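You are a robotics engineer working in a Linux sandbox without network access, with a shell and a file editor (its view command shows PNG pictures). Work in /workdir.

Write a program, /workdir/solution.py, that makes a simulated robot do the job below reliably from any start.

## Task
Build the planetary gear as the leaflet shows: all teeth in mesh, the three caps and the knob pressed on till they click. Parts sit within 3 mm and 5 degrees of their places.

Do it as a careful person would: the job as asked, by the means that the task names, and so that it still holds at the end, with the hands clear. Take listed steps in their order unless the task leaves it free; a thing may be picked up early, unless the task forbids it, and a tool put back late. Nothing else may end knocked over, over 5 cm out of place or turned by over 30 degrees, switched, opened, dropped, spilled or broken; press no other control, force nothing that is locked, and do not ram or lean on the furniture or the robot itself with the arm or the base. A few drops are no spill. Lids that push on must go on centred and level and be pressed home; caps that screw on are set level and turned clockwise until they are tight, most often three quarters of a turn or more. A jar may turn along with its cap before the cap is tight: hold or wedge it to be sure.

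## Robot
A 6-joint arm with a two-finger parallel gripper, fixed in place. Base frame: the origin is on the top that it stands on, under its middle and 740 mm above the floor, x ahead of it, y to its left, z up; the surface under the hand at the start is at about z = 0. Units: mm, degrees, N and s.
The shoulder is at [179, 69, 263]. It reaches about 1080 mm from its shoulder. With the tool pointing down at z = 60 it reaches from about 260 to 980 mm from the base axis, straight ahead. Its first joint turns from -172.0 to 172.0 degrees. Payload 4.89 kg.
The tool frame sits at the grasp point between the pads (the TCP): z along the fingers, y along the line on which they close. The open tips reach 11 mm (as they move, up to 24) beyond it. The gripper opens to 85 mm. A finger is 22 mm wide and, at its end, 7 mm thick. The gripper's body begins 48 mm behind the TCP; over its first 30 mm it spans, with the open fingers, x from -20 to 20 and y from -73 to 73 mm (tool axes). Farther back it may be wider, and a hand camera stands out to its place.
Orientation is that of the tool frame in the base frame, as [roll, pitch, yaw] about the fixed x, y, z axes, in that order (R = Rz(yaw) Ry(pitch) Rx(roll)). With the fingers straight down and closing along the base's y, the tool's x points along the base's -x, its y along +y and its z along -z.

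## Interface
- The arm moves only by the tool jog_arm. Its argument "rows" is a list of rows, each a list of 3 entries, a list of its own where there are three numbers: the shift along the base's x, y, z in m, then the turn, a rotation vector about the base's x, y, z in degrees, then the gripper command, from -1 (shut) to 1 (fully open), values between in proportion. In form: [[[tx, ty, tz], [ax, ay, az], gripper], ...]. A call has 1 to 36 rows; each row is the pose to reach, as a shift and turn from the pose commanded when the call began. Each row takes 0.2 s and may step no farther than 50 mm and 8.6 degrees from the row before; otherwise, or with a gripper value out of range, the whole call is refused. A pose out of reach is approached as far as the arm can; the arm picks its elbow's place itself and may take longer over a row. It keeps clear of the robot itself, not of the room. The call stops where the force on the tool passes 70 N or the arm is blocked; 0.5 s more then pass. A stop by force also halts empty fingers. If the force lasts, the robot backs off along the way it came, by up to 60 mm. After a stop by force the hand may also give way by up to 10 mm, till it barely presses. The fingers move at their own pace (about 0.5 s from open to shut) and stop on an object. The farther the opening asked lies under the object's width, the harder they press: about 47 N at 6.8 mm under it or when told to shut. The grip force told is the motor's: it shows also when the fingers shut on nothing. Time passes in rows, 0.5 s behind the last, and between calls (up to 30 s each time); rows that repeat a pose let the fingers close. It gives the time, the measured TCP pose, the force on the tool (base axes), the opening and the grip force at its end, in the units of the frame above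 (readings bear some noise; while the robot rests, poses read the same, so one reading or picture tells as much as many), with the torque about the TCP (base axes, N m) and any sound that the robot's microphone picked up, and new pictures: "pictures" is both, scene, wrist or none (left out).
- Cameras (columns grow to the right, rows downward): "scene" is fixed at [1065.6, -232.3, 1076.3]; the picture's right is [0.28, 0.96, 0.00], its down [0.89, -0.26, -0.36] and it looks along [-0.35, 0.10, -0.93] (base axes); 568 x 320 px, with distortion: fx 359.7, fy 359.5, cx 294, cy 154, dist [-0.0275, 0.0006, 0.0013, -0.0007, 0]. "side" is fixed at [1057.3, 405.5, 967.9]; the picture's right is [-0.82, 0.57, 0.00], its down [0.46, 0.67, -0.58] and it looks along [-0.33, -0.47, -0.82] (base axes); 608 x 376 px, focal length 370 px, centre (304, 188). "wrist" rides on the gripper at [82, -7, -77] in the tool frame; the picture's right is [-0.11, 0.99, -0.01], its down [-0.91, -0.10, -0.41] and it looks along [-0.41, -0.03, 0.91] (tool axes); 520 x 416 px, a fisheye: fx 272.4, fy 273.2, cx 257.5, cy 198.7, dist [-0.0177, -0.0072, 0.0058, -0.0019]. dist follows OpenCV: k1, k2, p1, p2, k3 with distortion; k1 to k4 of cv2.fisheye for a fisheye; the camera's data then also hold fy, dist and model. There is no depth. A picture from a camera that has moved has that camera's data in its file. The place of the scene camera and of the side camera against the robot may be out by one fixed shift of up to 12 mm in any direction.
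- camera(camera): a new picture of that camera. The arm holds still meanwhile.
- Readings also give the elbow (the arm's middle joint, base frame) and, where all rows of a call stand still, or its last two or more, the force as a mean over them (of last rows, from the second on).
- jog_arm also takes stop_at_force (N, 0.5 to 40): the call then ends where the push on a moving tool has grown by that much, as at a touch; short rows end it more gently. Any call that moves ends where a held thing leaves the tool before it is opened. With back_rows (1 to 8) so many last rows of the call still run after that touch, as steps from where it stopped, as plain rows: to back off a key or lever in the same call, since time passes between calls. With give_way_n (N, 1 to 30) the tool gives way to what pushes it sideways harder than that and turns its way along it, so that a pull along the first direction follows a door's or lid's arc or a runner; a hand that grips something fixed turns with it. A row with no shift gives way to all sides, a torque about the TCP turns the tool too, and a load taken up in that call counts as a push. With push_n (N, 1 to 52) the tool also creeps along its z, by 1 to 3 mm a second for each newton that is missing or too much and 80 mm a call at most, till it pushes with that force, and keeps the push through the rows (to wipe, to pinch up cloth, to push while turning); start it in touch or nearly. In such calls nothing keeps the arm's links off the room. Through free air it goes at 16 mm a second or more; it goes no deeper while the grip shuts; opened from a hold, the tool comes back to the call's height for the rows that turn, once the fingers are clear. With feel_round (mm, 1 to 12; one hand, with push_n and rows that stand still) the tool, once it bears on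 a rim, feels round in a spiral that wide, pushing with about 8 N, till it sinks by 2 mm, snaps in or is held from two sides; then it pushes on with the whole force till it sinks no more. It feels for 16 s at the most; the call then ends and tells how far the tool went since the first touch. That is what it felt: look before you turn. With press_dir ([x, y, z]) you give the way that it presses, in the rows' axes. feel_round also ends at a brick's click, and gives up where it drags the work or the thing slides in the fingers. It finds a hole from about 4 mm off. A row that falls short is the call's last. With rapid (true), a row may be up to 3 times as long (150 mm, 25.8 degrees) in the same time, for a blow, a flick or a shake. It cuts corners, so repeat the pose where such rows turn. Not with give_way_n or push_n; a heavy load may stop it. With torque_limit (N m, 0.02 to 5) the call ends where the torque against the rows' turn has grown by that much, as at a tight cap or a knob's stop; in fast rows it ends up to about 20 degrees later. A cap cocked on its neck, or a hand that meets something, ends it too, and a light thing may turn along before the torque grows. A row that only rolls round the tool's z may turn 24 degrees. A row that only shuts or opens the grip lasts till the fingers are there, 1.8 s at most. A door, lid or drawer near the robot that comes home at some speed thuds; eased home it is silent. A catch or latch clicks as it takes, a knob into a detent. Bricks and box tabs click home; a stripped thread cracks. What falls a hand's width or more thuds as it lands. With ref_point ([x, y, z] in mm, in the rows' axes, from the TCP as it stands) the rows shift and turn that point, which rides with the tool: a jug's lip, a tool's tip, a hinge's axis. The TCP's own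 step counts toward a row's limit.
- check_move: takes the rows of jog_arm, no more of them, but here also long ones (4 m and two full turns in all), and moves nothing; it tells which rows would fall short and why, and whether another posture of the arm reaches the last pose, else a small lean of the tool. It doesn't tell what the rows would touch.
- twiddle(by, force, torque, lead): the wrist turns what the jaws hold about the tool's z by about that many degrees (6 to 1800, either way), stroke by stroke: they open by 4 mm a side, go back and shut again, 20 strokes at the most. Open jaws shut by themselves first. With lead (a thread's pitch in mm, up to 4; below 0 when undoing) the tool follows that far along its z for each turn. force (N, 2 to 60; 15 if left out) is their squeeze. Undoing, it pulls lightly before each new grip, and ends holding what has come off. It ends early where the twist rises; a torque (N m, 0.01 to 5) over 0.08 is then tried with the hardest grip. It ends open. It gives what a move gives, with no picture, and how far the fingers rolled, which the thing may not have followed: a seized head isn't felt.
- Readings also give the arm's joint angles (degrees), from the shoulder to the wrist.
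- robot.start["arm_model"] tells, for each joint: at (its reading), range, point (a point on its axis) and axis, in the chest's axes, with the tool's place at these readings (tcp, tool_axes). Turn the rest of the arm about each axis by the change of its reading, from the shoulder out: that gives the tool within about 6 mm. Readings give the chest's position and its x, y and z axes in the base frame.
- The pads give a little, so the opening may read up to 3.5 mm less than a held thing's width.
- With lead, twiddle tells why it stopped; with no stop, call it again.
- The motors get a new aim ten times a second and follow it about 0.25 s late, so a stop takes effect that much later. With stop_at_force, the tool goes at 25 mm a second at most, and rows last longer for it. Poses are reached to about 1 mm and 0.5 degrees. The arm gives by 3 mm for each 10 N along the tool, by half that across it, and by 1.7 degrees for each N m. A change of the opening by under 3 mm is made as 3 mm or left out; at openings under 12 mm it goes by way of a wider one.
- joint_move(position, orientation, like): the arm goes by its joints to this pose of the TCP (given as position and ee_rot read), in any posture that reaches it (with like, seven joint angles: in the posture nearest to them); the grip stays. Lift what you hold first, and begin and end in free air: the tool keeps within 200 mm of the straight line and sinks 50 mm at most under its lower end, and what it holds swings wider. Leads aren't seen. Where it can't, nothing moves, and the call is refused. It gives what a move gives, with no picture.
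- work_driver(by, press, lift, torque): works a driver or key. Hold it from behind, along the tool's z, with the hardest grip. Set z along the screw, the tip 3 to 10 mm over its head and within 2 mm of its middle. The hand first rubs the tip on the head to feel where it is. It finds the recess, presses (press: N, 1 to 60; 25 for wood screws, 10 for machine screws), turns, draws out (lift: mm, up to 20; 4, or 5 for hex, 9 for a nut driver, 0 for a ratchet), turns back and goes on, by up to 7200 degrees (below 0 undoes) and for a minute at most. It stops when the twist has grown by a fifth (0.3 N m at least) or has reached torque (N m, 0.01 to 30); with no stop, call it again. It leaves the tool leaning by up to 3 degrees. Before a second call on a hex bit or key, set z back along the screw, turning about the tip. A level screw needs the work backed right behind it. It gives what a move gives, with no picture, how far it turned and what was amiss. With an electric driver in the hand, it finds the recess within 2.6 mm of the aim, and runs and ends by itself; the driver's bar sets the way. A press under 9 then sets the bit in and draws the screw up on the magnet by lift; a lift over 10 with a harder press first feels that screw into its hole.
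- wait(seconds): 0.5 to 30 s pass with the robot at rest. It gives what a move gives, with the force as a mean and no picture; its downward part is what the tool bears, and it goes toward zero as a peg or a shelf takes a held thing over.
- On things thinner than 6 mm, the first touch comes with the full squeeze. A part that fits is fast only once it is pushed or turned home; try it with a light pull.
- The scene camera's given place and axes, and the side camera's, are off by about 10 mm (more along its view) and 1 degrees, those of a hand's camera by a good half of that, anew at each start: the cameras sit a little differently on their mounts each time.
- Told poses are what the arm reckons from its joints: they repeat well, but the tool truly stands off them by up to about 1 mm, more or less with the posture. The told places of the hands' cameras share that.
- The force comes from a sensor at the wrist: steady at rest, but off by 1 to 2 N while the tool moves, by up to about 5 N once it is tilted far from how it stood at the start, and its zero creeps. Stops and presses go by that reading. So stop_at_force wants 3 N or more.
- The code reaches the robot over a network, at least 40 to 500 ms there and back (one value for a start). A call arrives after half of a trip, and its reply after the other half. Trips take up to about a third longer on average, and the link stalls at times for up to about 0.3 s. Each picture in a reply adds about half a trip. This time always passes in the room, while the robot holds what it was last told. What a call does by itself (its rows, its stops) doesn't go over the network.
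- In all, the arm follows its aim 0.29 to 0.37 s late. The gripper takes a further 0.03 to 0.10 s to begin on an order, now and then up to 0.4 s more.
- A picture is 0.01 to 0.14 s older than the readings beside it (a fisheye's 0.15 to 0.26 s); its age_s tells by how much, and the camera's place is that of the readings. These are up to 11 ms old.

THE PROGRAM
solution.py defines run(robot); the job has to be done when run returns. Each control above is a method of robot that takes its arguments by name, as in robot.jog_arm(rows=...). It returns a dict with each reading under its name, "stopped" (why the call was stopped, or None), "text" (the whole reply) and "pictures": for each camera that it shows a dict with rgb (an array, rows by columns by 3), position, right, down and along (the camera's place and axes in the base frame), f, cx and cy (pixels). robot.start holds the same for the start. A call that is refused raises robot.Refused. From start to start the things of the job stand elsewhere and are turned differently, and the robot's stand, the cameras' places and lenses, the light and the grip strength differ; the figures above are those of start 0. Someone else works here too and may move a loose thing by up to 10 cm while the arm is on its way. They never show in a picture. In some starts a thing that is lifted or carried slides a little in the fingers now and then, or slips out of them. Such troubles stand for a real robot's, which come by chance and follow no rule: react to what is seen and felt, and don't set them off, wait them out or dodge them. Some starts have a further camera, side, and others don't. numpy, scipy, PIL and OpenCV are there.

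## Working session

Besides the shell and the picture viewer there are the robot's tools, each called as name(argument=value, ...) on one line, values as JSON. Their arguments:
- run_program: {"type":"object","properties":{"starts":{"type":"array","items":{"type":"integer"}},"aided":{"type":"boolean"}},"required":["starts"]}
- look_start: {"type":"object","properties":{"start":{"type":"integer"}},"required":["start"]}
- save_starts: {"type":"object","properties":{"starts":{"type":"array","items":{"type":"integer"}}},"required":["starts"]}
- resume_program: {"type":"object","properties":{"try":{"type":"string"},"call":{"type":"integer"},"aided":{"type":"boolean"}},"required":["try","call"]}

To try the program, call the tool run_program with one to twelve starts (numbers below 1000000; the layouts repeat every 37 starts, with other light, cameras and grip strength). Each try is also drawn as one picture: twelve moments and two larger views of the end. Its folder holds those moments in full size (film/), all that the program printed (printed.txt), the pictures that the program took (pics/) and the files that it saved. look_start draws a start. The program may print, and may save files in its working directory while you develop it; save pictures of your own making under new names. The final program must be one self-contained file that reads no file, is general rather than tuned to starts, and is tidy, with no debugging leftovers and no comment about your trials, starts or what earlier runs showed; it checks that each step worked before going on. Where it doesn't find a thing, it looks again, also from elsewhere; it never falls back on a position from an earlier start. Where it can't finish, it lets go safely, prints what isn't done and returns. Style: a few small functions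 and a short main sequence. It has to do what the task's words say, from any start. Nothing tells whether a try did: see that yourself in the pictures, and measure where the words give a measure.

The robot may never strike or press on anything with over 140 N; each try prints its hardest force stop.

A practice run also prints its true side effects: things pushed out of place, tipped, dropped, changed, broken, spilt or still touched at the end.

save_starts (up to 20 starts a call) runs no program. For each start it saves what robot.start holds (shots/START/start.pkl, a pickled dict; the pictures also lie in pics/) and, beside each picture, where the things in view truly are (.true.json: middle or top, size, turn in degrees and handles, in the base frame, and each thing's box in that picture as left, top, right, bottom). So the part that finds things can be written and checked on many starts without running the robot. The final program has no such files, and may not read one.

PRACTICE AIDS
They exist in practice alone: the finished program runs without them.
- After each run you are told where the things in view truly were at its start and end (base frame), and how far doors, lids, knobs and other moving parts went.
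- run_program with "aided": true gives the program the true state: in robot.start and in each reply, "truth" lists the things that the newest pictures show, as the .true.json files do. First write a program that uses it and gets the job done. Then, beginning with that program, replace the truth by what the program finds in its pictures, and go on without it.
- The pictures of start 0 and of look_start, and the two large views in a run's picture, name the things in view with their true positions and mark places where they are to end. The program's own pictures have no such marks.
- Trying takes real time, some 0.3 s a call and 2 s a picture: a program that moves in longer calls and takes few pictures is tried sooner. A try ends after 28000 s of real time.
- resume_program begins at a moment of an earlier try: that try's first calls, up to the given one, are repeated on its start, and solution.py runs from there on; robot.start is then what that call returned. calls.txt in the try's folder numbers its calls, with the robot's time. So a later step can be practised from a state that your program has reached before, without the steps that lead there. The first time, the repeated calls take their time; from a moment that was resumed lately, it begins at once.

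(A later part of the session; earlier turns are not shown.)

run_program(starts=[171,172,173,174,175,176,177,178,179,180,181,182])

```text
start 171: the program ran to its end; ended at 550 s after 305 calls; force stops 0; side effects: none; picture: runs/038_start171/film.png
truly, at the start (base frame, mm): ring gear middle [837.0, -399.0, 3.0], turned 120.0 degrees; planet gear middle [828.0, -264.0, 8.0], turned -169.0 degrees; planet gear middle [401.0, -399.0, 8.0], turned -175.0 degrees; planet gear middle [584.0, -131.0, 8.0], turned -44.0 degrees; sun gear middle [678.0, -135.0, 28.0], turned -110.0 degrees; planet carrier middle [105.0, -404.0, 1.0], turned 147.0 degrees; axle cap middle [680.0, -193.0, 4.0], turned 80.0 degrees; axle cap middle [236.0, -142.0, 4.0], turned 168.0 degrees; axle cap middle [911.0, -219.0, 4.0], turned 151.0 degrees; drive knob middle [452.0, -141.0, 7.0], turned -138.0 degrees
truly, at the end (base frame, mm): ring gear middle [537.0, -279.0, 14.0], turned 142.0 degrees; planet gear middle [503.0, -260.0, 20.0], turned -103.0 degrees; planet gear middle [570.0, -259.0, 20.0], turned -127.0 degrees; planet gear middle [539.0, -317.0, 20.0], turned -128.0 degrees; sun gear middle [538.0, -279.0, 40.0], turned -129.0 degrees; planet carrier middle [538.0, -289.0, 37.0], turned -178.0 degrees; axle cap middle [538.0, -317.0, 50.0], turned 10.0 degrees; axle cap middle [570.0, -259.0, 50.0], turned -90.0 degrees; axle cap middle [504.0, -260.0, 50.0], turned 49.0 degrees; drive knob middle [538.0, -279.0, 74.0], turned -165.0 degrees; gear leaflet middle [510.0, -557.0, 134.0], turned -179.0 degrees
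The planetary gear is built.

start 172: the program ran to its end; ended at 545 s after 303 calls; force stops 0; side effects: none; picture: runs/038_start172/film.png
truly, at the start (base frame, mm): ring gear middle [824.0, -368.0, 1.0], turned 12.0 degrees; planet gear middle [331.0, -9.0, 7.0], turned -92.0 degrees; planet gear middle [271.0, -388.0, 7.0], turned -4.0 degrees; planet gear middle [261.0, -296.0, 7.0], turned 169.0 degrees; sun gear middle [700.0, -212.0, 27.0], turned -11.0 degrees; planet carrier middle [138.0, -307.0, -1.0], turned 143.0 degrees; axle cap middle [741.0, -59.0, 2.0], turned 39.0 degrees; axle cap middle [636.0, -368.0, 2.0], turned -33.0 degrees; axle cap middle [795.0, -137.0, 2.0], turned -16.0 degrees; drive knob middle [278.0, -121.0, 6.0], turned -48.0 degrees
truly, at the end (base frame, mm): ring gear middle [504.0, -245.0, 13.0], turned -20.0 degrees; planet gear middle [469.0, -227.0, 19.0], turned -124.0 degrees; planet gear middle [537.0, -226.0, 19.0], turned -4.0 degrees; planet gear middle [504.0, -285.0, 19.0], turned 140.0 degrees; sun gear middle [504.0, -246.0, 39.0], turned -16.0 degrees; planet carrier middle [504.0, -255.0, 36.0], turned 180.0 degrees; axle cap middle [537.0, -226.0, 49.0], turned 127.0 degrees; axle cap middle [504.0, -285.0, 49.0], turned -137.0 degrees; axle cap middle [469.0, -226.0, 49.0], turned -103.0 degrees; drive knob middle [504.0, -246.0, 74.0], turned -91.0 degrees; gear leaflet middle [518.0, -540.0, 125.0], turned -178.0 degrees
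The planetary gear is built.

start 173: the program ran to its end; ended at 499 s after 301 calls; force stops 0; side effects: none; picture: runs/038_start173/film.png
truly, at the start (base frame, mm): ring gear middle [589.0, 1.0, -3.0], turned 139.0 degrees; planet gear middle [763.0, 540.0, 3.0], turned -45.0 degrees; planet gear middle [633.0, 591.0, 3.0], turned 101.0 degrees; planet gear middle [847.0, 58.0, 3.0], turned -147.0 degrees; sun gear middle [768.0, 449.0, 24.0], turned -151.0 degrees; planet carrier middle [609.0, 504.0, -5.0], turned 86.0 degrees; axle cap middle [704.0, 752.0, -2.0], turned -152.0 degrees; axle cap middle [811.0, 317.0, -2.0], turned 104.0 degrees; axle cap middle [875.0, -21.0, -2.0], turned -88.0 degrees; drive knob middle [551.0, 209.0, 2.0], turned -31.0 degrees; gear leaflet middle [385.0, 401.0, 114.0], turned 91.0 degrees
truly, at the end (base frame, mm): ring gear middle [682.0, 281.0, 9.0], turned 139.0 degrees; planet gear middle [641.0, 280.0, 15.0], turned 171.0 degrees; planet gear middle [702.0, 316.0, 15.0], turned 27.0 degrees; planet gear middle [703.0, 245.0, 15.0], turned 171.0 degrees; sun gear middle [682.0, 280.0, 36.0], turned -137.0 degrees; planet carrier middle [672.0, 280.0, 34.0], turned 90.0 degrees; axle cap middle [702.0, 316.0, 47.0], turned 14.0 degrees; axle cap middle [642.0, 280.0, 47.0], turned 49.0 degrees; axle cap middle [703.0, 245.0, 47.0], turned -115.0 degrees; drive knob middle [682.0, 280.0, 73.0], turned -30.0 degrees; gear leaflet middle [385.0, 401.0, 114.0], turned 91.0 degrees
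The planetary gear is built.

start 174: the program ran to its end; ended at 607 s after 342 calls; force stops 0; side effects: none; picture: runs/038_start174/film.png
truly, at the start (base frame, mm): ring gear middle [800.0, -336.0, -2.0], turned 175.0 degrees; planet gear middle [292.0, -107.0, 4.0], turned -176.0 degrees; planet gear middle [366.0, -328.0, 4.0], turned 77.0 degrees; planet gear middle [514.0, -458.0, 4.0], turned -93.0 degrees; sun gear middle [569.0, -146.0, 26.0], turned 152.0 degrees; planet carrier middle [226.0, -393.0, -4.0], turned 132.0 degrees; axle cap middle [610.0, -178.0, -1.0], turned -62.0 degrees; axle cap middle [792.0, -121.0, -1.0], turned -79.0 degrees; axle cap middle [645.0, -442.0, -1.0], turned -149.0 degrees; drive knob middle [392.0, -236.0, 3.0], turned -116.0 degrees
truly, at the end (base frame, mm): ring gear middle [553.0, -309.0, 10.0], turned -24.0 degrees; planet gear middle [518.0, -286.0, 16.0], turned -173.0 degrees; planet gear middle [591.0, -290.0, 16.0], turned 67.0 degrees; planet gear middle [550.0, -351.0, 16.0], turned -78.0 degrees; sun gear middle [553.0, -309.0, 38.0], turned 156.0 degrees; planet carrier middle [552.0, -320.0, 35.0], turned 177.0 degrees; axle cap middle [550.0, -351.0, 49.0], turned 158.0 degrees; axle cap middle [518.0, -286.0, 49.0], turned -174.0 degrees; axle cap middle [590.0, -290.0, 49.0], turned -29.0 degrees; drive knob middle [553.0, -309.0, 75.0], turned -102.0 degrees; gear leaflet middle [566.0, -591.0, 118.0], turned -180.0 degrees
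Going on with the ring: the part slipped out of the fingers.
The planetary gear is built.

start 175: the program ran to its end; ended at 582 s after 344 calls; force stops 0; side effects: none; picture: runs/038_start175/film.png
truly, at the start (base frame, mm): ring gear middle [797.0, -209.0, 7.0], turned 102.0 degrees; planet gear middle [427.0, 48.0, 14.0], turned -175.0 degrees; planet gear middle [440.0, -260.0, 14.0], turned 178.0 degrees; planet gear middle [643.0, -266.0, 14.0], turned 49.0 degrees; sun gear middle [910.0, -67.0, 36.0], turned 35.0 degrees; planet carrier middle [320.0, 120.0, 5.0], turned 31.0 degrees; axle cap middle [539.0, -282.0, 8.0], turned -104.0 degrees; axle cap middle [819.0, -22.0, 8.0], turned -21.0 degrees; axle cap middle [937.0, -128.0, 8.0], turned 11.0 degrees; drive knob middle [372.0, -149.0, 13.0], turned 140.0 degrees
truly, at the end (base frame, mm): ring gear middle [555.0, -132.0, 20.0], turned 59.0 degrees; planet gear middle [519.0, -108.0, 26.0], turned -109.0 degrees; planet gear middle [594.0, -112.0, 26.0], turned 155.0 degrees; planet gear middle [553.0, -175.0, 26.0], turned 58.0 degrees; sun gear middle [555.0, -132.0, 49.0], turned 16.0 degrees; planet carrier middle [546.0, -126.0, 46.0], turned 56.0 degrees; axle cap middle [552.0, -175.0, 60.0], turned -105.0 degrees; axle cap middle [594.0, -113.0, 60.0], turned 81.0 degrees; axle cap middle [519.0, -108.0, 60.0], turned -95.0 degrees; drive knob middle [555.0, -132.0, 87.0], turned 179.0 degrees; gear leaflet middle [583.0, -420.0, 141.0], turned 175.0 degrees
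The planetary gear is built.

start 176: the program ran to its end; ended at 503 s after 299 calls; force stops 0; side effects: none; picture: runs/038_start176/film.png
truly, at the start (base frame, mm): ring gear middle [618.0, 55.0, -1.0], turned -91.0 degrees; planet gear middle [845.0, 482.0, 5.0], turned 87.0 degrees; planet gear middle [604.0, 675.0, 5.0], turned -25.0 degrees; planet gear middle [772.0, 453.0, 5.0], turned -116.0 degrees; sun gear middle [732.0, -33.0, 25.0], turned -176.0 degrees; planet carrier middle [619.0, 467.0, -3.0], turned 16.0 degrees; axle cap middle [563.0, 152.0, 0.0], turned -85.0 degrees; axle cap middle [941.0, 138.0, 0.0], turned -27.0 degrees; axle cap middle [837.0, -120.0, 0.0], turned 23.0 degrees; drive knob middle [596.0, 304.0, 4.0], turned -110.0 degrees; gear leaflet middle [448.0, 292.0, 127.0], turned 85.0 degrees
truly, at the end (base frame, mm): ring gear middle [735.0, 266.0, 10.0], turned -101.0 degrees; planet gear middle [751.0, 231.0, 16.0], turned 136.0 degrees; planet gear middle [757.0, 297.0, 16.0], turned -81.0 degrees; planet gear middle [696.0, 270.0, 16.0], turned 137.0 degrees; sun gear middle [735.0, 267.0, 36.0], turned -167.0 degrees; planet carrier middle [741.0, 274.0, 33.0], turned -35.0 degrees; axle cap middle [697.0, 270.0, 46.0], turned -91.0 degrees; axle cap middle [751.0, 231.0, 46.0], turned 9.0 degrees; axle cap middle [757.0, 298.0, 46.0], turned 166.0 degrees; drive knob middle [735.0, 267.0, 70.0], turned -151.0 degrees; gear leaflet middle [448.0, 292.0, 127.0], turned 85.0 degrees
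The planetary gear is built.

start 177: the program ran to its end; ended at 541 s after 299 calls; force stops 0; side effects: none; picture: runs/038_start177/film.png
truly, at the start (base frame, mm): ring gear middle [760.0, -116.0, 5.0], turned 156.0 degrees; planet gear middle [786.0, 330.0, 11.0], turned 14.0 degrees; planet gear middle [875.0, 287.0, 11.0], turned -113.0 degrees; planet gear middle [662.0, 412.0, 11.0], turned -46.0 degrees; sun gear middle [842.0, -242.0, 31.0], turned -6.0 degrees; planet carrier middle [745.0, 561.0, 3.0], turned 158.0 degrees; axle cap middle [926.0, 142.0, 6.0], turned 33.0 degrees; axle cap middle [922.0, 98.0, 6.0], turned -159.0 degrees; axle cap middle [864.0, 1.0, 6.0], turned 35.0 degrees; drive knob middle [616.0, 240.0, 10.0], turned 8.0 degrees; gear leaflet middle [481.0, 63.0, 124.0], turned 89.0 degrees
truly, at the end (base frame, mm): ring gear middle [761.0, 172.0, 16.0], turned -81.0 degrees; planet gear middle [722.0, 169.0, 22.0], turned 28.0 degrees; planet gear middle [783.0, 140.0, 22.0], turned -66.0 degrees; planet gear middle [777.0, 207.0, 22.0], turned -114.0 degrees; sun gear middle [761.0, 172.0, 42.0], turned 18.0 degrees; planet carrier middle [751.0, 171.0, 39.0], turned 94.0 degrees; axle cap middle [722.0, 169.0, 52.0], turned -53.0 degrees; axle cap middle [782.0, 140.0, 52.0], turned -141.0 degrees; axle cap middle [777.0, 207.0, 52.0], turned 25.0 degrees; drive knob middle [761.0, 172.0, 76.0], turned -9.0 degrees; gear leaflet middle [481.0, 63.0, 124.0], turned 89.0 degrees
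The planetary gear is built.

start 178: the program ran to its end; ended at 593 s after 347 calls; force stops 0; side effects: none; picture: runs/038_start178/film.png
truly, at the start (base frame, mm): ring gear middle [825.0, -235.0, 1.0], turned -168.0 degrees; planet gear middle [417.0, -113.0, 8.0], turned -4.0 degrees; planet gear middle [352.0, -366.0, 8.0], turned 64.0 degrees; planet gear middle [548.0, -57.0, 8.0], turned -166.0 degrees; sun gear middle [702.0, -289.0, 30.0], turned -172.0 degrees; planet carrier middle [190.0, -318.0, -1.0], turned -101.0 degrees; axle cap middle [624.0, -83.0, 2.0], turned -28.0 degrees; axle cap middle [687.0, -194.0, 2.0], turned -75.0 degrees; axle cap middle [847.0, -110.0, 2.0], turned -8.0 degrees; drive knob middle [399.0, -195.0, 7.0], turned -10.0 degrees
truly, at the end (base frame, mm): ring gear middle [551.0, -259.0, 14.0], turned 41.0 degrees; planet gear middle [553.0, -303.0, 20.0], turned -29.0 degrees; planet gear middle [513.0, -240.0, 20.0], turned -5.0 degrees; planet gear middle [587.0, -237.0, 20.0], turned -172.0 degrees; sun gear middle [551.0, -260.0, 43.0], turned -160.0 degrees; planet carrier middle [560.0, -254.0, 40.0], turned -57.0 degrees; axle cap middle [587.0, -237.0, 54.0], turned -11.0 degrees; axle cap middle [553.0, -302.0, 54.0], turned 150.0 degrees; axle cap middle [514.0, -240.0, 54.0], turned -100.0 degrees; drive knob middle [551.0, -260.0, 81.0], turned 1.0 degrees; gear leaflet middle [520.0, -538.0, 127.0], turned -174.0 degrees
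Going on with the planet: the planet seems to have moved.
The planetary gear is built.

start 179: the program ran to its end; ended at 559 s after 332 calls; force stops 0; side effects: none; picture: runs/038_start179/film.png
truly, at the start (base frame, mm): ring gear middle [328.0, -87.0, 1.0], turned 104.0 degrees; planet gear middle [678.0, -335.0, 7.0], turned 147.0 degrees; planet gear middle [829.0, -540.0, 7.0], turned -21.0 degrees; planet gear middle [348.0, -313.0, 7.0], turned 77.0 degrees; sun gear middle [583.0, -179.0, 27.0], turned -154.0 degrees; planet carrier middle [674.0, -468.0, -1.0], turned -33.0 degrees; axle cap middle [545.0, -150.0, 2.0], turned 179.0 degrees; axle cap middle [396.0, -231.0, 2.0], turned 37.0 degrees; axle cap middle [519.0, -567.0, 2.0], turned 126.0 degrees; drive knob middle [386.0, -383.0, 6.0], turned 26.0 degrees
truly, at the end (base frame, mm): ring gear middle [517.0, -305.0, 13.0], turned 75.0 degrees; planet gear middle [547.0, -279.0, 19.0], turned -115.0 degrees; planet gear middle [524.0, -345.0, 19.0], turned 101.0 degrees; planet gear middle [478.0, -291.0, 19.0], turned 52.0 degrees; sun gear middle [516.0, -305.0, 39.0], turned -154.0 degrees; planet carrier middle [524.0, -299.0, 37.0], turned -50.0 degrees; axle cap middle [479.0, -292.0, 50.0], turned 116.0 degrees; axle cap middle [547.0, -279.0, 50.0], turned 114.0 degrees; axle cap middle [524.0, -345.0, 50.0], turned 73.0 degrees; drive knob middle [516.0, -305.0, 75.0], turned 32.0 degrees; gear leaflet middle [709.0, -81.0, 127.0], turned -51.0 degrees
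Going on with the planet: the planet seems to have moved.
The planetary gear is built.

start 180: the program ran to its end; ended at 566 s after 341 calls; force stops 0; side effects: none; picture: runs/038_start180/film.png
truly, at the start (base frame, mm): ring gear middle [675.0, -133.0, -2.0], turned 28.0 degrees; planet gear middle [595.0, 563.0, 5.0], turned 153.0 degrees; planet gear middle [735.0, 372.0, 5.0], turned -49.0 degrees; planet gear middle [543.0, 396.0, 5.0], turned 172.0 degrees; sun gear middle [836.0, 47.0, 27.0], turned 155.0 degrees; planet carrier middle [746.0, 568.0, -4.0], turned 79.0 degrees; axle cap middle [662.0, 18.0, -1.0], turned -53.0 degrees; axle cap middle [711.0, 57.0, -1.0], turned 13.0 degrees; axle cap middle [619.0, 50.0, -1.0], turned 34.0 degrees; drive knob middle [840.0, 265.0, 3.0], turned -117.0 degrees
truly, at the end (base frame, mm): ring gear middle [683.0, 211.0, 11.0], turned -76.0 degrees; planet gear middle [702.0, 249.0, 17.0], turned 71.0 degrees; planet gear middle [640.0, 209.0, 17.0], turned -49.0 degrees; planet gear middle [706.0, 175.0, 17.0], turned 71.0 degrees; sun gear middle [683.0, 211.0, 39.0], turned 173.0 degrees; planet carrier middle [672.0, 210.0, 37.0], turned 93.0 degrees; axle cap middle [702.0, 248.0, 51.0], turned 72.0 degrees; axle cap middle [640.0, 209.0, 51.0], turned -73.0 degrees; axle cap middle [706.0, 175.0, 51.0], turned 19.0 degrees; drive knob middle [683.0, 211.0, 77.0], turned -101.0 degrees; gear leaflet middle [401.0, 206.0, 129.0], turned 93.0 degrees
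Going on with the ring: the ring seems to have moved.
The planetary gear is built.

start 181: the program ran to its end; ended at 671 s after 382 calls; force stops 0; side effects: none; picture: runs/038_start181/film.png
truly, at the start (base frame, mm): ring gear middle [457.0, -206.0, 2.0], turned 109.0 degrees; planet gear middle [455.0, -616.0, 9.0], turned 29.0 degrees; planet gear middle [448.0, -765.0, 9.0], turned -167.0 degrees; planet gear middle [189.0, -663.0, 9.0], turned 51.0 degrees; sun gear middle [120.0, -625.0, 31.0], turned 75.0 degrees; planet carrier middle [398.0, -904.0, 0.0], turned -161.0 degrees; axle cap middle [296.0, -378.0, 3.0], turned -100.0 degrees; axle cap middle [272.0, -314.0, 3.0], turned -3.0 degrees; axle cap middle [358.0, -380.0, 3.0], turned 15.0 degrees; drive knob middle [308.0, -782.0, 8.0], turned 86.0 degrees; gear leaflet middle [595.0, -522.0, 133.0], turned -88.0 degrees
truly, at the end (base frame, mm): ring gear middle [301.0, -519.0, 15.0], turned 13.0 degrees; planet gear middle [345.0, -518.0, 21.0], turned -3.0 degrees; planet gear middle [281.0, -557.0, 21.0], turned -148.0 degrees; planet gear middle [279.0, -482.0, 21.0], turned 67.0 degrees; sun gear middle [301.0, -519.0, 44.0], turned 98.0 degrees; planet carrier middle [297.0, -529.0, 41.0], turned 152.0 degrees; axle cap middle [345.0, -518.0, 55.0], turned 158.0 degrees; axle cap middle [281.0, -557.0, 55.0], turned 38.0 degrees; axle cap middle [279.0, -482.0, 55.0], turned 70.0 degrees; drive knob middle [301.0, -519.0, 82.0], turned 90.0 degrees; gear leaflet middle [595.0, -522.0, 133.0], turned -88.0 degrees
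Going on with the ring: the part slipped out of the fingers.
Going on with the ring: the part slipped out of the fingers.
The planetary gear is built.

start 182: the program ran to its end; ended at 526 s after 311 calls; force stops 0; side effects: none; picture: runs/038_start182/film.png
truly, at the start (base frame, mm): ring gear middle [618.0, -437.0, 4.0], turned -79.0 degrees; planet gear middle [642.0, 1.0, 10.0], turned 146.0 degrees; planet gear middle [915.0, -20.0, 10.0], turned 137.0 degrees; planet gear middle [597.0, -60.0, 10.0], turned -60.0 degrees; sun gear middle [526.0, -242.0, 31.0], turned -35.0 degrees; planet carrier middle [693.0, 192.0, 2.0], turned 63.0 degrees; axle cap middle [770.0, -118.0, 5.0], turned 103.0 degrees; axle cap middle [963.0, -410.0, 5.0], turned 136.0 degrees; axle cap middle [807.0, -426.0, 5.0], turned -100.0 degrees; drive knob middle [773.0, 129.0, 9.0], turned -55.0 degrees; gear leaflet middle [372.0, -194.0, 135.0], turned 88.0 degrees
truly, at the end (base frame, mm): ring gear middle [662.0, -208.0, 16.0], turned -34.0 degrees; planet gear middle [682.0, -243.0, 22.0], turned 51.0 degrees; planet gear middle [683.0, -173.0, 22.0], turned 123.0 degrees; planet gear middle [622.0, -207.0, 22.0], turned -117.0 degrees; sun gear middle [663.0, -208.0, 43.0], turned 38.0 degrees; planet carrier middle [668.0, -199.0, 40.0], turned -31.0 degrees; axle cap middle [622.0, -207.0, 54.0], turned 87.0 degrees; axle cap middle [683.0, -173.0, 54.0], turned 29.0 degrees; axle cap middle [682.0, -243.0, 54.0], turned 11.0 degrees; drive knob middle [663.0, -208.0, 79.0], turned -77.0 degrees; gear leaflet middle [372.0, -194.0, 135.0], turned 88.0 degrees
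The planetary gear is built.
```

```bash
cd /workdir && cmp solution.py final_038.py && cmp solution.py runs/038_start182/solution.py && echo "unchanged"
```

```text
unchanged
```

run_program(starts=[183,184,185,186,187,188,189,190,191,192,193,194])

```text
start 183: the program ran to its end; ended at 606 s after 342 calls; force stops 0; side effects: none; picture: runs/039_start183/film.png
truly, at the start (base frame, mm): ring gear middle [753.0, -76.0, 0.0], turned -173.0 degrees; planet gear middle [677.0, 390.0, 6.0], turned -37.0 degrees; planet gear middle [802.0, 297.0, 6.0], turned -122.0 degrees; planet gear middle [903.0, 129.0, 6.0], turned 120.0 degrees; sun gear middle [943.0, 35.0, 25.0], turned 41.0 degrees; planet carrier middle [997.0, 287.0, -2.0], turned -84.0 degrees; axle cap middle [871.0, -182.0, 1.0], turned 176.0 degrees; axle cap middle [936.0, 421.0, 1.0], turned 163.0 degrees; axle cap middle [988.0, 36.0, 1.0], turned -75.0 degrees; drive knob middle [656.0, -221.0, 5.0], turned 106.0 degrees; gear leaflet middle [477.0, 54.0, 123.0], turned 85.0 degrees
truly, at the end (base frame, mm): ring gear middle [764.0, 121.0, 11.0], turned -73.0 degrees; planet gear middle [786.0, 153.0, 17.0], turned 45.0 degrees; planet gear middle [781.0, 87.0, 17.0], turned 141.0 degrees; planet gear middle [727.0, 124.0, 17.0], turned 45.0 degrees; sun gear middle [765.0, 121.0, 37.0], turned 69.0 degrees; planet carrier middle [769.0, 113.0, 34.0], turned -154.0 degrees; axle cap middle [781.0, 87.0, 47.0], turned -174.0 degrees; axle cap middle [786.0, 152.0, 47.0], turned 174.0 degrees; axle cap middle [727.0, 124.0, 47.0], turned 148.0 degrees; drive knob middle [765.0, 121.0, 70.0], turned 121.0 degrees; gear leaflet middle [477.0, 54.0, 123.0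], turned 85.0 degrees
Going on with the carrier: the carrier seems to have moved.
The planetary gear is built.

start 184: the program ran to its end; ended at 527 s after 314 calls; force stops 0; side effects: none; picture: runs/039_start184/film.png
truly, at the start (base frame, mm): ring gear middle [380.0, 60.0, 0.0], turned 62.0 degrees; planet gear middle [594.0, -367.0, 6.0], turned -178.0 degrees; planet gear middle [665.0, -485.0, 6.0], turned 66.0 degrees; planet gear middle [521.0, -315.0, 6.0], turned -67.0 degrees; sun gear middle [284.0, -257.0, 28.0], turned -30.0 degrees; planet carrier middle [918.0, -415.0, -2.0], turned -101.0 degrees; axle cap middle [391.0, -108.0, 1.0], turned 19.0 degrees; axle cap middle [637.0, -27.0, 1.0], turned 158.0 degrees; axle cap middle [350.0, -198.0, 1.0], turned -126.0 degrees; drive knob middle [751.0, -163.0, 5.0], turned -164.0 degrees
truly, at the end (base frame, mm): ring gear middle [552.0, -145.0, 13.0], turned -10.0 degrees; planet gear middle [509.0, -137.0, 19.0], turned -177.0 degrees; planet gear middle [566.0, -185.0, 19.0], turned 136.0 degrees; planet gear middle [580.0, -112.0, 19.0], turned -56.0 degrees; sun gear middle [552.0, -145.0, 41.0], turned 32.0 degrees; planet carrier middle [556.0, -155.0, 38.0], turned -161.0 degrees; axle cap middle [510.0, -137.0, 53.0], turned 5.0 degrees; axle cap middle [580.0, -112.0, 53.0], turned 151.0 degrees; axle cap middle [566.0, -185.0, 53.0], turned -127.0 degrees; drive knob middle [552.0, -145.0, 80.0], turned -175.0 degrees; gear leaflet middle [675.0, 125.0, 123.0], turned -41.0 degrees
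The planetary gear is built.

start 185: the program ran to its end; ended at 583 s after 320 calls; force stops 0; side effects: none; picture: runs/039_start185/film.png
truly, at the start (base frame, mm): ring gear middle [602.0, -367.0, 7.0], turned 136.0 degrees; planet gear middle [665.0, 136.0, 12.0], turned -172.0 degrees; planet gear middle [748.0, 91.0, 12.0], turned -109.0 degrees; planet gear middle [748.0, 312.0, 12.0], turned 110.0 degrees; sun gear middle [839.0, 28.0, 32.0], turned 37.0 degrees; planet carrier middle [606.0, 334.0, 5.0], turned 49.0 degrees; axle cap middle [818.0, -100.0, 7.0], turned -146.0 degrees; axle cap middle [571.0, -173.0, 7.0], turned -103.0 degrees; axle cap middle [645.0, -206.0, 7.0], turned 154.0 degrees; drive knob middle [524.0, 62.0, 11.0], turned -47.0 degrees; gear leaflet middle [365.0, 20.0, 143.0], turned 84.0 degrees
truly, at the end (base frame, mm): ring gear middle [649.0, -65.0, 18.0], turned 97.0 degrees; planet gear middle [665.0, -100.0, 24.0], turned 66.0 degrees; planet gear middle [610.0, -61.0, 24.0], turned -173.0 degrees; planet gear middle [672.0, -34.0, 24.0], turned 18.0 degrees; sun gear middle [649.0, -65.0, 44.0], turned 9.0 degrees; planet carrier middle [639.0, -64.0, 41.0], turned 84.0 degrees; axle cap middle [671.0, -33.0, 54.0], turned -137.0 degrees; axle cap middle [610.0, -61.0, 54.0], turned -19.0 degrees; axle cap middle [665.0, -100.0, 54.0], turned -167.0 degrees; drive knob middle [649.0, -65.0, 78.0], turned -78.0 degrees; gear leaflet middle [365.0, 20.0, 143.0], turned 84.0 degrees
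Going on with the ring: the ring seems to have moved.
The planetary gear is built.

start 186: the program ran to its end; ended at 640 s after 360 calls; force stops 0; side effects: none; picture: runs/039_start186/film.png
truly, at the start (base frame, mm): ring gear middle [683.0, -172.0, 0.0], turned 49.0 degrees; planet gear middle [805.0, 622.0, 6.0], turned -87.0 degrees; planet gear middle [783.0, 319.0, 6.0], turned 43.0 degrees; planet gear middle [626.0, 331.0, 6.0], turned 61.0 degrees; sun gear middle [686.0, 33.0, 26.0], turned -141.0 degrees; planet carrier middle [674.0, 509.0, -2.0], turned 21.0 degrees; axle cap middle [899.0, 239.0, 1.0], turned -138.0 degrees; axle cap middle [761.0, 51.0, 1.0], turned -52.0 degrees; axle cap middle [872.0, 54.0, 1.0], turned -90.0 degrees; drive knob middle [910.0, 557.0, 5.0], turned -106.0 degrees; gear leaflet middle [461.0, 272.0, 124.0], turned 83.0 degrees
truly, at the end (base frame, mm): ring gear middle [746.0, 187.0, 12.0], turned 91.0 degrees; planet gear middle [769.0, 220.0, 17.0], turned -146.0 degrees; planet gear middle [707.0, 190.0, 17.0], turned -51.0 degrees; planet gear middle [764.0, 151.0, 17.0], turned -51.0 degrees; sun gear middle [747.0, 187.0, 38.0], turned -111.0 degrees; planet carrier middle [752.0, 195.0, 36.0], turned -34.0 degrees; axle cap middle [764.0, 151.0, 49.0], turned -85.0 degrees; axle cap middle [707.0, 190.0, 49.0], turned -146.0 degrees; axle cap middle [769.0, 220.0, 49.0], turned 51.0 degrees; drive knob middle [747.0, 187.0, 74.0], turned -33.0 degrees; gear leaflet middle [461.0, 272.0, 124.0], turned 83.0 degrees
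Going on with the planet: the part slipped out of the fingers.
The planetary gear is built.

start 187: the program ran to its end; ended at 537 s after 311 calls; force stops 0; side effects: none; picture: runs/039_start187/film.png
truly, at the start (base frame, mm): ring gear middle [766.0, -301.0, 1.0], turned 164.0 degrees; planet gear middle [82.0, -249.0, 6.0], turned -26.0 degrees; planet gear middle [931.0, -199.0, 6.0], turned 50.0 degrees; planet gear middle [336.0, -147.0, 6.0], turned 142.0 degrees; sun gear middle [538.0, -48.0, 26.0], turned 41.0 degrees; planet carrier middle [341.0, -6.0, -1.0], turned -111.0 degrees; axle cap middle [855.0, -155.0, 2.0], turned -76.0 degrees; axle cap middle [233.0, -228.0, 2.0], turned -85.0 degrees; axle cap middle [665.0, -204.0, 2.0], turned 98.0 degrees; drive knob middle [540.0, -345.0, 6.0], turned 100.0 degrees
truly, at the end (base frame, mm): ring gear middle [515.0, -224.0, 12.0], turned -168.0 degrees; planet gear middle [484.0, -201.0, 18.0], turned 25.0 degrees; planet gear middle [550.0, -209.0, 18.0], turned -22.0 degrees; planet gear middle [510.0, -262.0, 18.0], turned -166.0 degrees; sun gear middle [515.0, -224.0, 37.0], turned 21.0 degrees; planet carrier middle [523.0, -220.0, 35.0], turned -67.0 degrees; axle cap middle [484.0, -201.0, 48.0], turned -160.0 degrees; axle cap middle [550.0, -209.0, 48.0], turned 12.0 degrees; axle cap middle [510.0, -262.0, 48.0], turned -30.0 degrees; drive knob middle [515.0, -224.0, 71.0], turned 88.0 degrees; gear leaflet middle [561.0, -509.0, 126.0], turned 173.0 degrees
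The planetary gear is built.

start 188: the program ran to its end; ended at 648 s after 341 calls; force stops 0; side effects: none; picture: runs/039_start188/film.png
truly, at the start (base frame, mm): ring gear middle [876.0, -349.0, 4.0], turned -177.0 degrees; planet gear middle [447.0, -419.0, 10.0], turned 6.0 degrees; planet gear middle [408.0, -234.0, 10.0], turned 36.0 degrees; planet gear middle [359.0, -389.0, 10.0], turned 53.0 degrees; sun gear middle [585.0, -433.0, 33.0], turned 155.0 degrees; planet carrier middle [259.0, -232.0, 2.0], turned -1.0 degrees; axle cap middle [729.0, 0.0, 5.0], turned 112.0 degrees; axle cap middle [742.0, -344.0, 5.0], turned 24.0 degrees; axle cap middle [594.0, -144.0, 5.0], turned 146.0 degrees; drive knob middle [494.0, -103.0, 9.0], turned 123.0 degrees; gear leaflet middle [530.0, -570.0, 136.0], turned 178.0 degrees
truly, at the end (base frame, mm): ring gear middle [541.0, -292.0, 17.0], turned 155.0 degrees; planet gear middle [579.0, -271.0, 23.0], turned 57.0 degrees; planet gear middle [539.0, -334.0, 23.0], turned 129.0 degrees; planet gear middle [505.0, -269.0, 23.0], turned 11.0 degrees; sun gear middle [541.0, -291.0, 46.0], turned 142.0 degrees; planet carrier middle [532.0, -286.0, 43.0], turned 58.0 degrees; axle cap middle [505.0, -268.0, 57.0], turned 38.0 degrees; axle cap middle [579.0, -271.0, 57.0], turned 132.0 degrees; axle cap middle [539.0, -334.0, 57.0], turned 29.0 degrees; drive knob middle [541.0, -291.0, 84.0], turned 100.0 degrees; gear leaflet middle [530.0, -570.0, 136.0], turned 178.0 degrees
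Going on with the planet: the part slipped out of the fingers.
The planetary gear is built.

start 189: the program ran to its end; ended at 532 s after 303 calls; force stops 0; side effects: none; picture: runs/039_start189/film.png
truly, at the start (base frame, mm): ring gear middle [580.0, -540.0, 7.0], turned 175.0 degrees; planet gear middle [783.0, -203.0, 14.0], turned 47.0 degrees; planet gear middle [723.0, 159.0, 14.0], turned 15.0 degrees; planet gear middle [830.0, -24.0, 14.0], turned 54.0 degrees; sun gear middle [864.0, -323.0, 36.0], turned 150.0 degrees; planet carrier middle [539.0, 47.0, 5.0], turned 108.0 degrees; axle cap middle [525.0, -310.0, 8.0], turned 3.0 degrees; axle cap middle [684.0, -324.0, 8.0], turned -153.0 degrees; axle cap middle [567.0, -327.0, 8.0], turned -11.0 degrees; drive knob middle [717.0, 40.0, 12.0], turned 101.0 degrees; gear leaflet middle [370.0, -155.0, 122.0], turned 90.0 degrees
truly, at the end (base frame, mm): ring gear middle [656.0, -175.0, 20.0], turned 120.0 degrees; planet gear middle [613.0, -175.0, 26.0], turned 72.0 degrees; planet gear middle [677.0, -137.0, 26.0], turned -74.0 degrees; planet gear middle [678.0, -211.0, 26.0], turned -26.0 degrees; sun gear middle [656.0, -174.0, 48.0], turned 140.0 degrees; planet carrier middle [645.0, -175.0, 46.0], turned 91.0 degrees; axle cap middle [677.0, -137.0, 60.0], turned 125.0 degrees; axle cap middle [613.0, -175.0, 60.0], turned -79.0 degrees; axle cap middle [678.0, -211.0, 60.0], turned -28.0 degrees; drive knob middle [656.0, -174.0, 86.0], turned 73.0 degrees; gear leaflet middle [370.0, -155.0, 122.0], turned 90.0 degrees
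The planetary gear is built.

start 190: the program ran to its end; ended at 645 s after 339 calls; force stops 0; side effects: none; picture: runs/039_start190/film.png
truly, at the start (base frame, mm): ring gear middle [836.0, -252.0, -3.0], turned -79.0 degrees; planet gear middle [549.0, -359.0, 3.0], turned 23.0 degrees; planet gear middle [508.0, -78.0, 3.0], turned 133.0 degrees; planet gear middle [273.0, -268.0, 3.0], turned -50.0 degrees; sun gear middle [433.0, -238.0, 24.0], turned -68.0 degrees; planet carrier middle [420.0, 8.0, -5.0], turned -79.0 degrees; axle cap middle [885.0, -33.0, -2.0], turned -139.0 degrees; axle cap middle [618.0, -389.0, -2.0], turned -21.0 degrees; axle cap middle [296.0, -452.0, -2.0], turned 133.0 degrees; drive knob middle [728.0, -115.0, 2.0], turned -62.0 degrees; gear leaflet middle [607.0, -513.0, 125.0], turned -175.0 degrees
truly, at the end (base frame, mm): ring gear middle [582.0, -236.0, 9.0], turned -93.0 degrees; planet gear middle [585.0, -276.0, 15.0], turned 47.0 degrees; planet gear middle [615.0, -212.0, 15.0], turned 47.0 degrees; planet gear middle [545.0, -219.0, 15.0], turned -49.0 degrees; sun gear middle [582.0, -236.0, 36.0], turned -70.0 degrees; planet carrier middle [590.0, -230.0, 33.0], turned -55.0 degrees; axle cap middle [545.0, -219.0, 47.0], turned -46.0 degrees; axle cap middle [585.0, -276.0, 47.0], turned -17.0 degrees; axle cap middle [615.0, -213.0, 47.0], turned 109.0 degrees; drive knob middle [582.0, -236.0, 72.0], turned -83.0 degrees; gear leaflet middle [607.0, -513.0, 125.0], turned -175.0 degrees
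Going on with the ring: the part slipped out of the fingers.
The planetary gear is built.

start 191: the program ran to its end; ended at 489 s after 300 calls; force stops 0; side effects: none; picture: runs/039_start191/film.png
truly, at the start (base frame, mm): ring gear middle [271.0, 826.0, 2.0], turned -14.0 degrees; planet gear middle [89.0, 157.0, 8.0], turned -128.0 degrees; planet gear middle [59.0, 589.0, 8.0], turned 106.0 degrees; planet gear middle [26.0, 366.0, 8.0], turned 122.0 degrees; sun gear middle [335.0, 413.0, 30.0], turned -64.0 degrees; planet carrier middle [374.0, 182.0, 0.0], turned -102.0 degrees; axle cap middle [341.0, 611.0, 3.0], turned 126.0 degrees; axle cap middle [213.0, 963.0, 3.0], turned -6.0 degrees; axle cap middle [149.0, 763.0, 3.0], turned -22.0 degrees; drive knob middle [250.0, 279.0, 7.0], turned -167.0 degrees; gear leaflet middle [494.0, 599.0, 126.0], turned -83.0 degrees
truly, at the end (base frame, mm): ring gear middle [216.0, 581.0, 14.0], turned 31.0 degrees; planet gear middle [197.0, 542.0, 21.0], turned -150.0 degrees; planet gear middle [259.0, 585.0, 21.0], turned 91.0 degrees; planet gear middle [191.0, 617.0, 21.0], turned 67.0 degrees; sun gear middle [216.0, 582.0, 43.0], turned -12.0 degrees; planet carrier middle [227.0, 582.0, 40.0], turned -85.0 degrees; axle cap middle [258.0, 585.0, 55.0], turned 71.0 degrees; axle cap middle [197.0, 542.0, 55.0], turned -28.0 degrees; axle cap middle [191.0, 617.0, 55.0], turned 46.0 degrees; drive knob middle [216.0, 582.0, 82.0], turned -145.0 degrees; gear leaflet middle [494.0, 599.0, 126.0], turned -83.0 degrees
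The planetary gear is built.

start 192: the program ran to its end; ended at 501 s after 307 calls; force stops 0; side effects: none; picture: runs/039_start192/film.png
truly, at the start (base frame, mm): ring gear middle [427.0, -794.0, 0.0], turned -60.0 degrees; planet gear middle [210.0, -345.0, 5.0], turned 164.0 degrees; planet gear middle [30.0, -608.0, 5.0], turned -37.0 degrees; planet gear middle [58.0, -489.0, 5.0], turned -151.0 degrees; sun gear middle [150.0, -470.0, 25.0], turned 168.0 degrees; planet carrier middle [-23.0, -276.0, -2.0], turned -161.0 degrees; axle cap middle [289.0, -829.0, 0.0], turned -153.0 degrees; axle cap middle [291.0, -723.0, 0.0], turned 20.0 degrees; axle cap middle [345.0, -561.0, 0.0], turned -131.0 degrees; drive knob middle [184.0, -707.0, 5.0], turned -79.0 degrees
truly, at the end (base frame, mm): ring gear middle [215.0, -591.0, 11.0], turned -75.0 degrees; planet gear middle [204.0, -553.0, 17.0], turned 66.0 degrees; planet gear middle [188.0, -619.0, 17.0], turned 20.0 degrees; planet gear middle [252.0, -601.0, 17.0], turned -150.0 degrees; sun gear middle [215.0, -591.0, 37.0], turned 154.0 degrees; planet carrier middle [224.0, -593.0, 34.0], turned -105.0 degrees; axle cap middle [204.0, -554.0, 47.0], turned -33.0 degrees; axle cap middle [252.0, -601.0, 47.0], turned 34.0 degrees; axle cap middle [188.0, -619.0, 47.0], turned -130.0 degrees; drive knob middle [215.0, -591.0, 71.0], turned -99.0 degrees; gear leaflet middle [30.0, -805.0, 124.0], turned 133.0 degrees
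The planetary gear is built.

start 193: the program ran to its end; ended at 4150 s after 1773 calls; force stops 0; side effects: none; picture: runs/039_start193/film.png
truly, at the start (base frame, mm): ring gear middle [672.0, -11.0, -2.0], turned 174.0 degrees; planet gear middle [668.0, 504.0, 5.0], turned -173.0 degrees; planet gear middle [830.0, 413.0, 5.0], turned 154.0 degrees; planet gear middle [733.0, 417.0, 5.0], turned -98.0 degrees; sun gear middle [847.0, 57.0, 27.0], turned 18.0 degrees; planet carrier middle [908.0, 195.0, -4.0], turned -64.0 degrees; axle cap middle [963.0, 57.0, 0.0], turned 124.0 degrees; axle cap middle [907.0, -26.0, 0.0], turned 103.0 degrees; axle cap middle [825.0, -10.0, 0.0], turned -107.0 degrees; drive knob middle [822.0, 640.0, 4.0], turned -104.0 degrees; gear leaflet middle [469.0, 235.0, 116.0], turned 87.0 degrees
truly, at the end (base frame, mm): ring gear middle [745.0, 226.0, 11.0], turned -17.0 degrees; planet gear middle [767.0, 261.0, 17.0], turned -119.0 degrees; planet gear middle [766.0, 188.0, 17.0], turned 146.0 degrees; planet gear middle [703.0, 226.0, 17.0], turned -48.0 degrees; sun gear middle [745.0, 225.0, 39.0], turned 42.0 degrees; planet carrier middle [908.0, 194.0, -4.0], turned -64.0 degrees; axle cap middle [963.0, 57.0, 0.0], turned 124.0 degrees; axle cap middle [907.0, -26.0, 0.0], turned 103.0 degrees; axle cap middle [825.0, -10.0, 0.0], turned -107.0 degrees; drive knob middle [822.0, 640.0, 4.0], turned -104.0 degrees; gear leaflet middle [469.0, 235.0, 116.0], turned 87.0 degrees
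Going on with the ring: the ring does not go down on its seat.
Going on with the planet: the planet seems to have moved.
Going on with the carrier: the part slipped out of the fingers.
Going on with the carrier: no carrier is in sight.
Going on with the carrier: no carrier is in sight.
Going on with the carrier: no carrier is in sight.
Going on with the carrier: no carrier is in sight.
Going on with the carrier: no carrier is in sight.
Going on with the carrier: no carrier is in sight.
Going on with the carrier: no carrier is in sight.
Going on with the carrier: no carrier is in sight.
Going on with the carrier: no carrier is in sight.
Going on with the carrier: no carrier is in sight.
Going on with the carrier: no carrier is in sight.
Going on with the carrier: no carrier is in sight.
Going on with the carrier: no carrier is in sight.
Going on with the carrier: no carrier is in sight.
Going on with the carrier: no carrier is in sight.
Stopped: the carrier could not be fitted. Not fitted: carrier, cap, cap, cap, knob.

start 194: the program ran to its end; ended at 513 s after 311 calls; force stops 0; side effects: none; picture: runs/039_start194/film.png
truly, at the start (base frame, mm): ring gear middle [691.0, -7.0, 2.0], turned 90.0 degrees; planet gear middle [848.0, 583.0, 8.0], turned -150.0 degrees; planet gear middle [883.0, -185.0, 8.0], turned 174.0 degrees; planet gear middle [910.0, 425.0, 8.0], turned 174.0 degrees; sun gear middle [882.0, 93.0, 29.0], turned -49.0 degrees; planet carrier middle [602.0, 618.0, 0.0], turned 172.0 degrees; axle cap middle [915.0, 259.0, 3.0], turned 45.0 degrees; axle cap middle [975.0, -40.0, 3.0], turned -29.0 degrees; axle cap middle [882.0, 371.0, 3.0], turned -126.0 degrees; drive knob middle [949.0, 354.0, 7.0],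 turned -149.0 degrees; gear leaflet middle [470.0, 256.0, 138.0], turned 85.0 degrees
truly, at the end (base frame, mm): ring gear middle [748.0, 234.0, 14.0], turned -107.0 degrees; planet gear middle [765.0, 198.0, 20.0], turned -74.0 degrees; planet gear middle [770.0, 267.0, 20.0], turned 141.0 degrees; planet gear middle [708.0, 237.0, 20.0], turned -98.0 degrees; sun gear middle [748.0, 234.0, 41.0], turned -22.0 degrees; planet carrier middle [752.0, 225.0, 38.0], turned -155.0 degrees; axle cap middle [708.0, 237.0, 52.0], turned 177.0 degrees; axle cap middle [771.0, 267.0, 52.0], turned -106.0 degrees; axle cap middle [765.0, 198.0, 52.0], turned -163.0 degrees; drive knob middle [748.0, 234.0, 77.0], turned 86.0 degrees; gear leaflet middle [470.0, 256.0, 138.0], turned 85.0 degrees
The planetary gear is built.
```

```bash
cd /workdir && ls runs/039_start193 && cat runs/039_start193/printed.txt | head -60 && ls runs/039_start193/pics | wc -l && wc -l src/*.py
```

```text
calls.txt
film
film.png
pics
printed.txt
solution.py
Going on with the ring: the ring does not go down on its seat.
Going on with the planet: the planet seems to have moved.
Going on with the carrier: the part slipped out of the fingers.
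Going on with the carrier: no carrier is in sight.
Going on with the carrier: no carrier is in sight.
Going on with the carrier: no carrier is in sight.
Going on with the carrier: no carrier is in sight.
Going on with the carrier: no carrier is in sight.
Going on with the carrier: no carrier is in sight.
Going on with the carrier: no carrier is in sight.
Going on with the carrier: no carrier is in sight.
Going on with the carrier: no carrier is in sight.
Going on with the carrier: no carrier is in sight.
Going on with the carrier: no carrier is in sight.
Going on with the carrier: no carrier is in sight.
Going on with the carrier: no carrier is in sight.
Going on with the carrier: no carrier is in sight.
Going on with the carrier: no carrier is in sight.
Stopped: the carrier could not be fitted. Not fitted: carrier, cap, cap, cap, knob.
1074
  100 src/a_geometry.py
   97 src/b_shapes.py
  191 src/c_vision.py
  144 src/d_kinematics.py
   70 src/e_survey.py
  128 src/f_spot.py
  142 src/g_arm.py
  253 src/h_bench.py
  363 src/i_work.py
 1488 total
```

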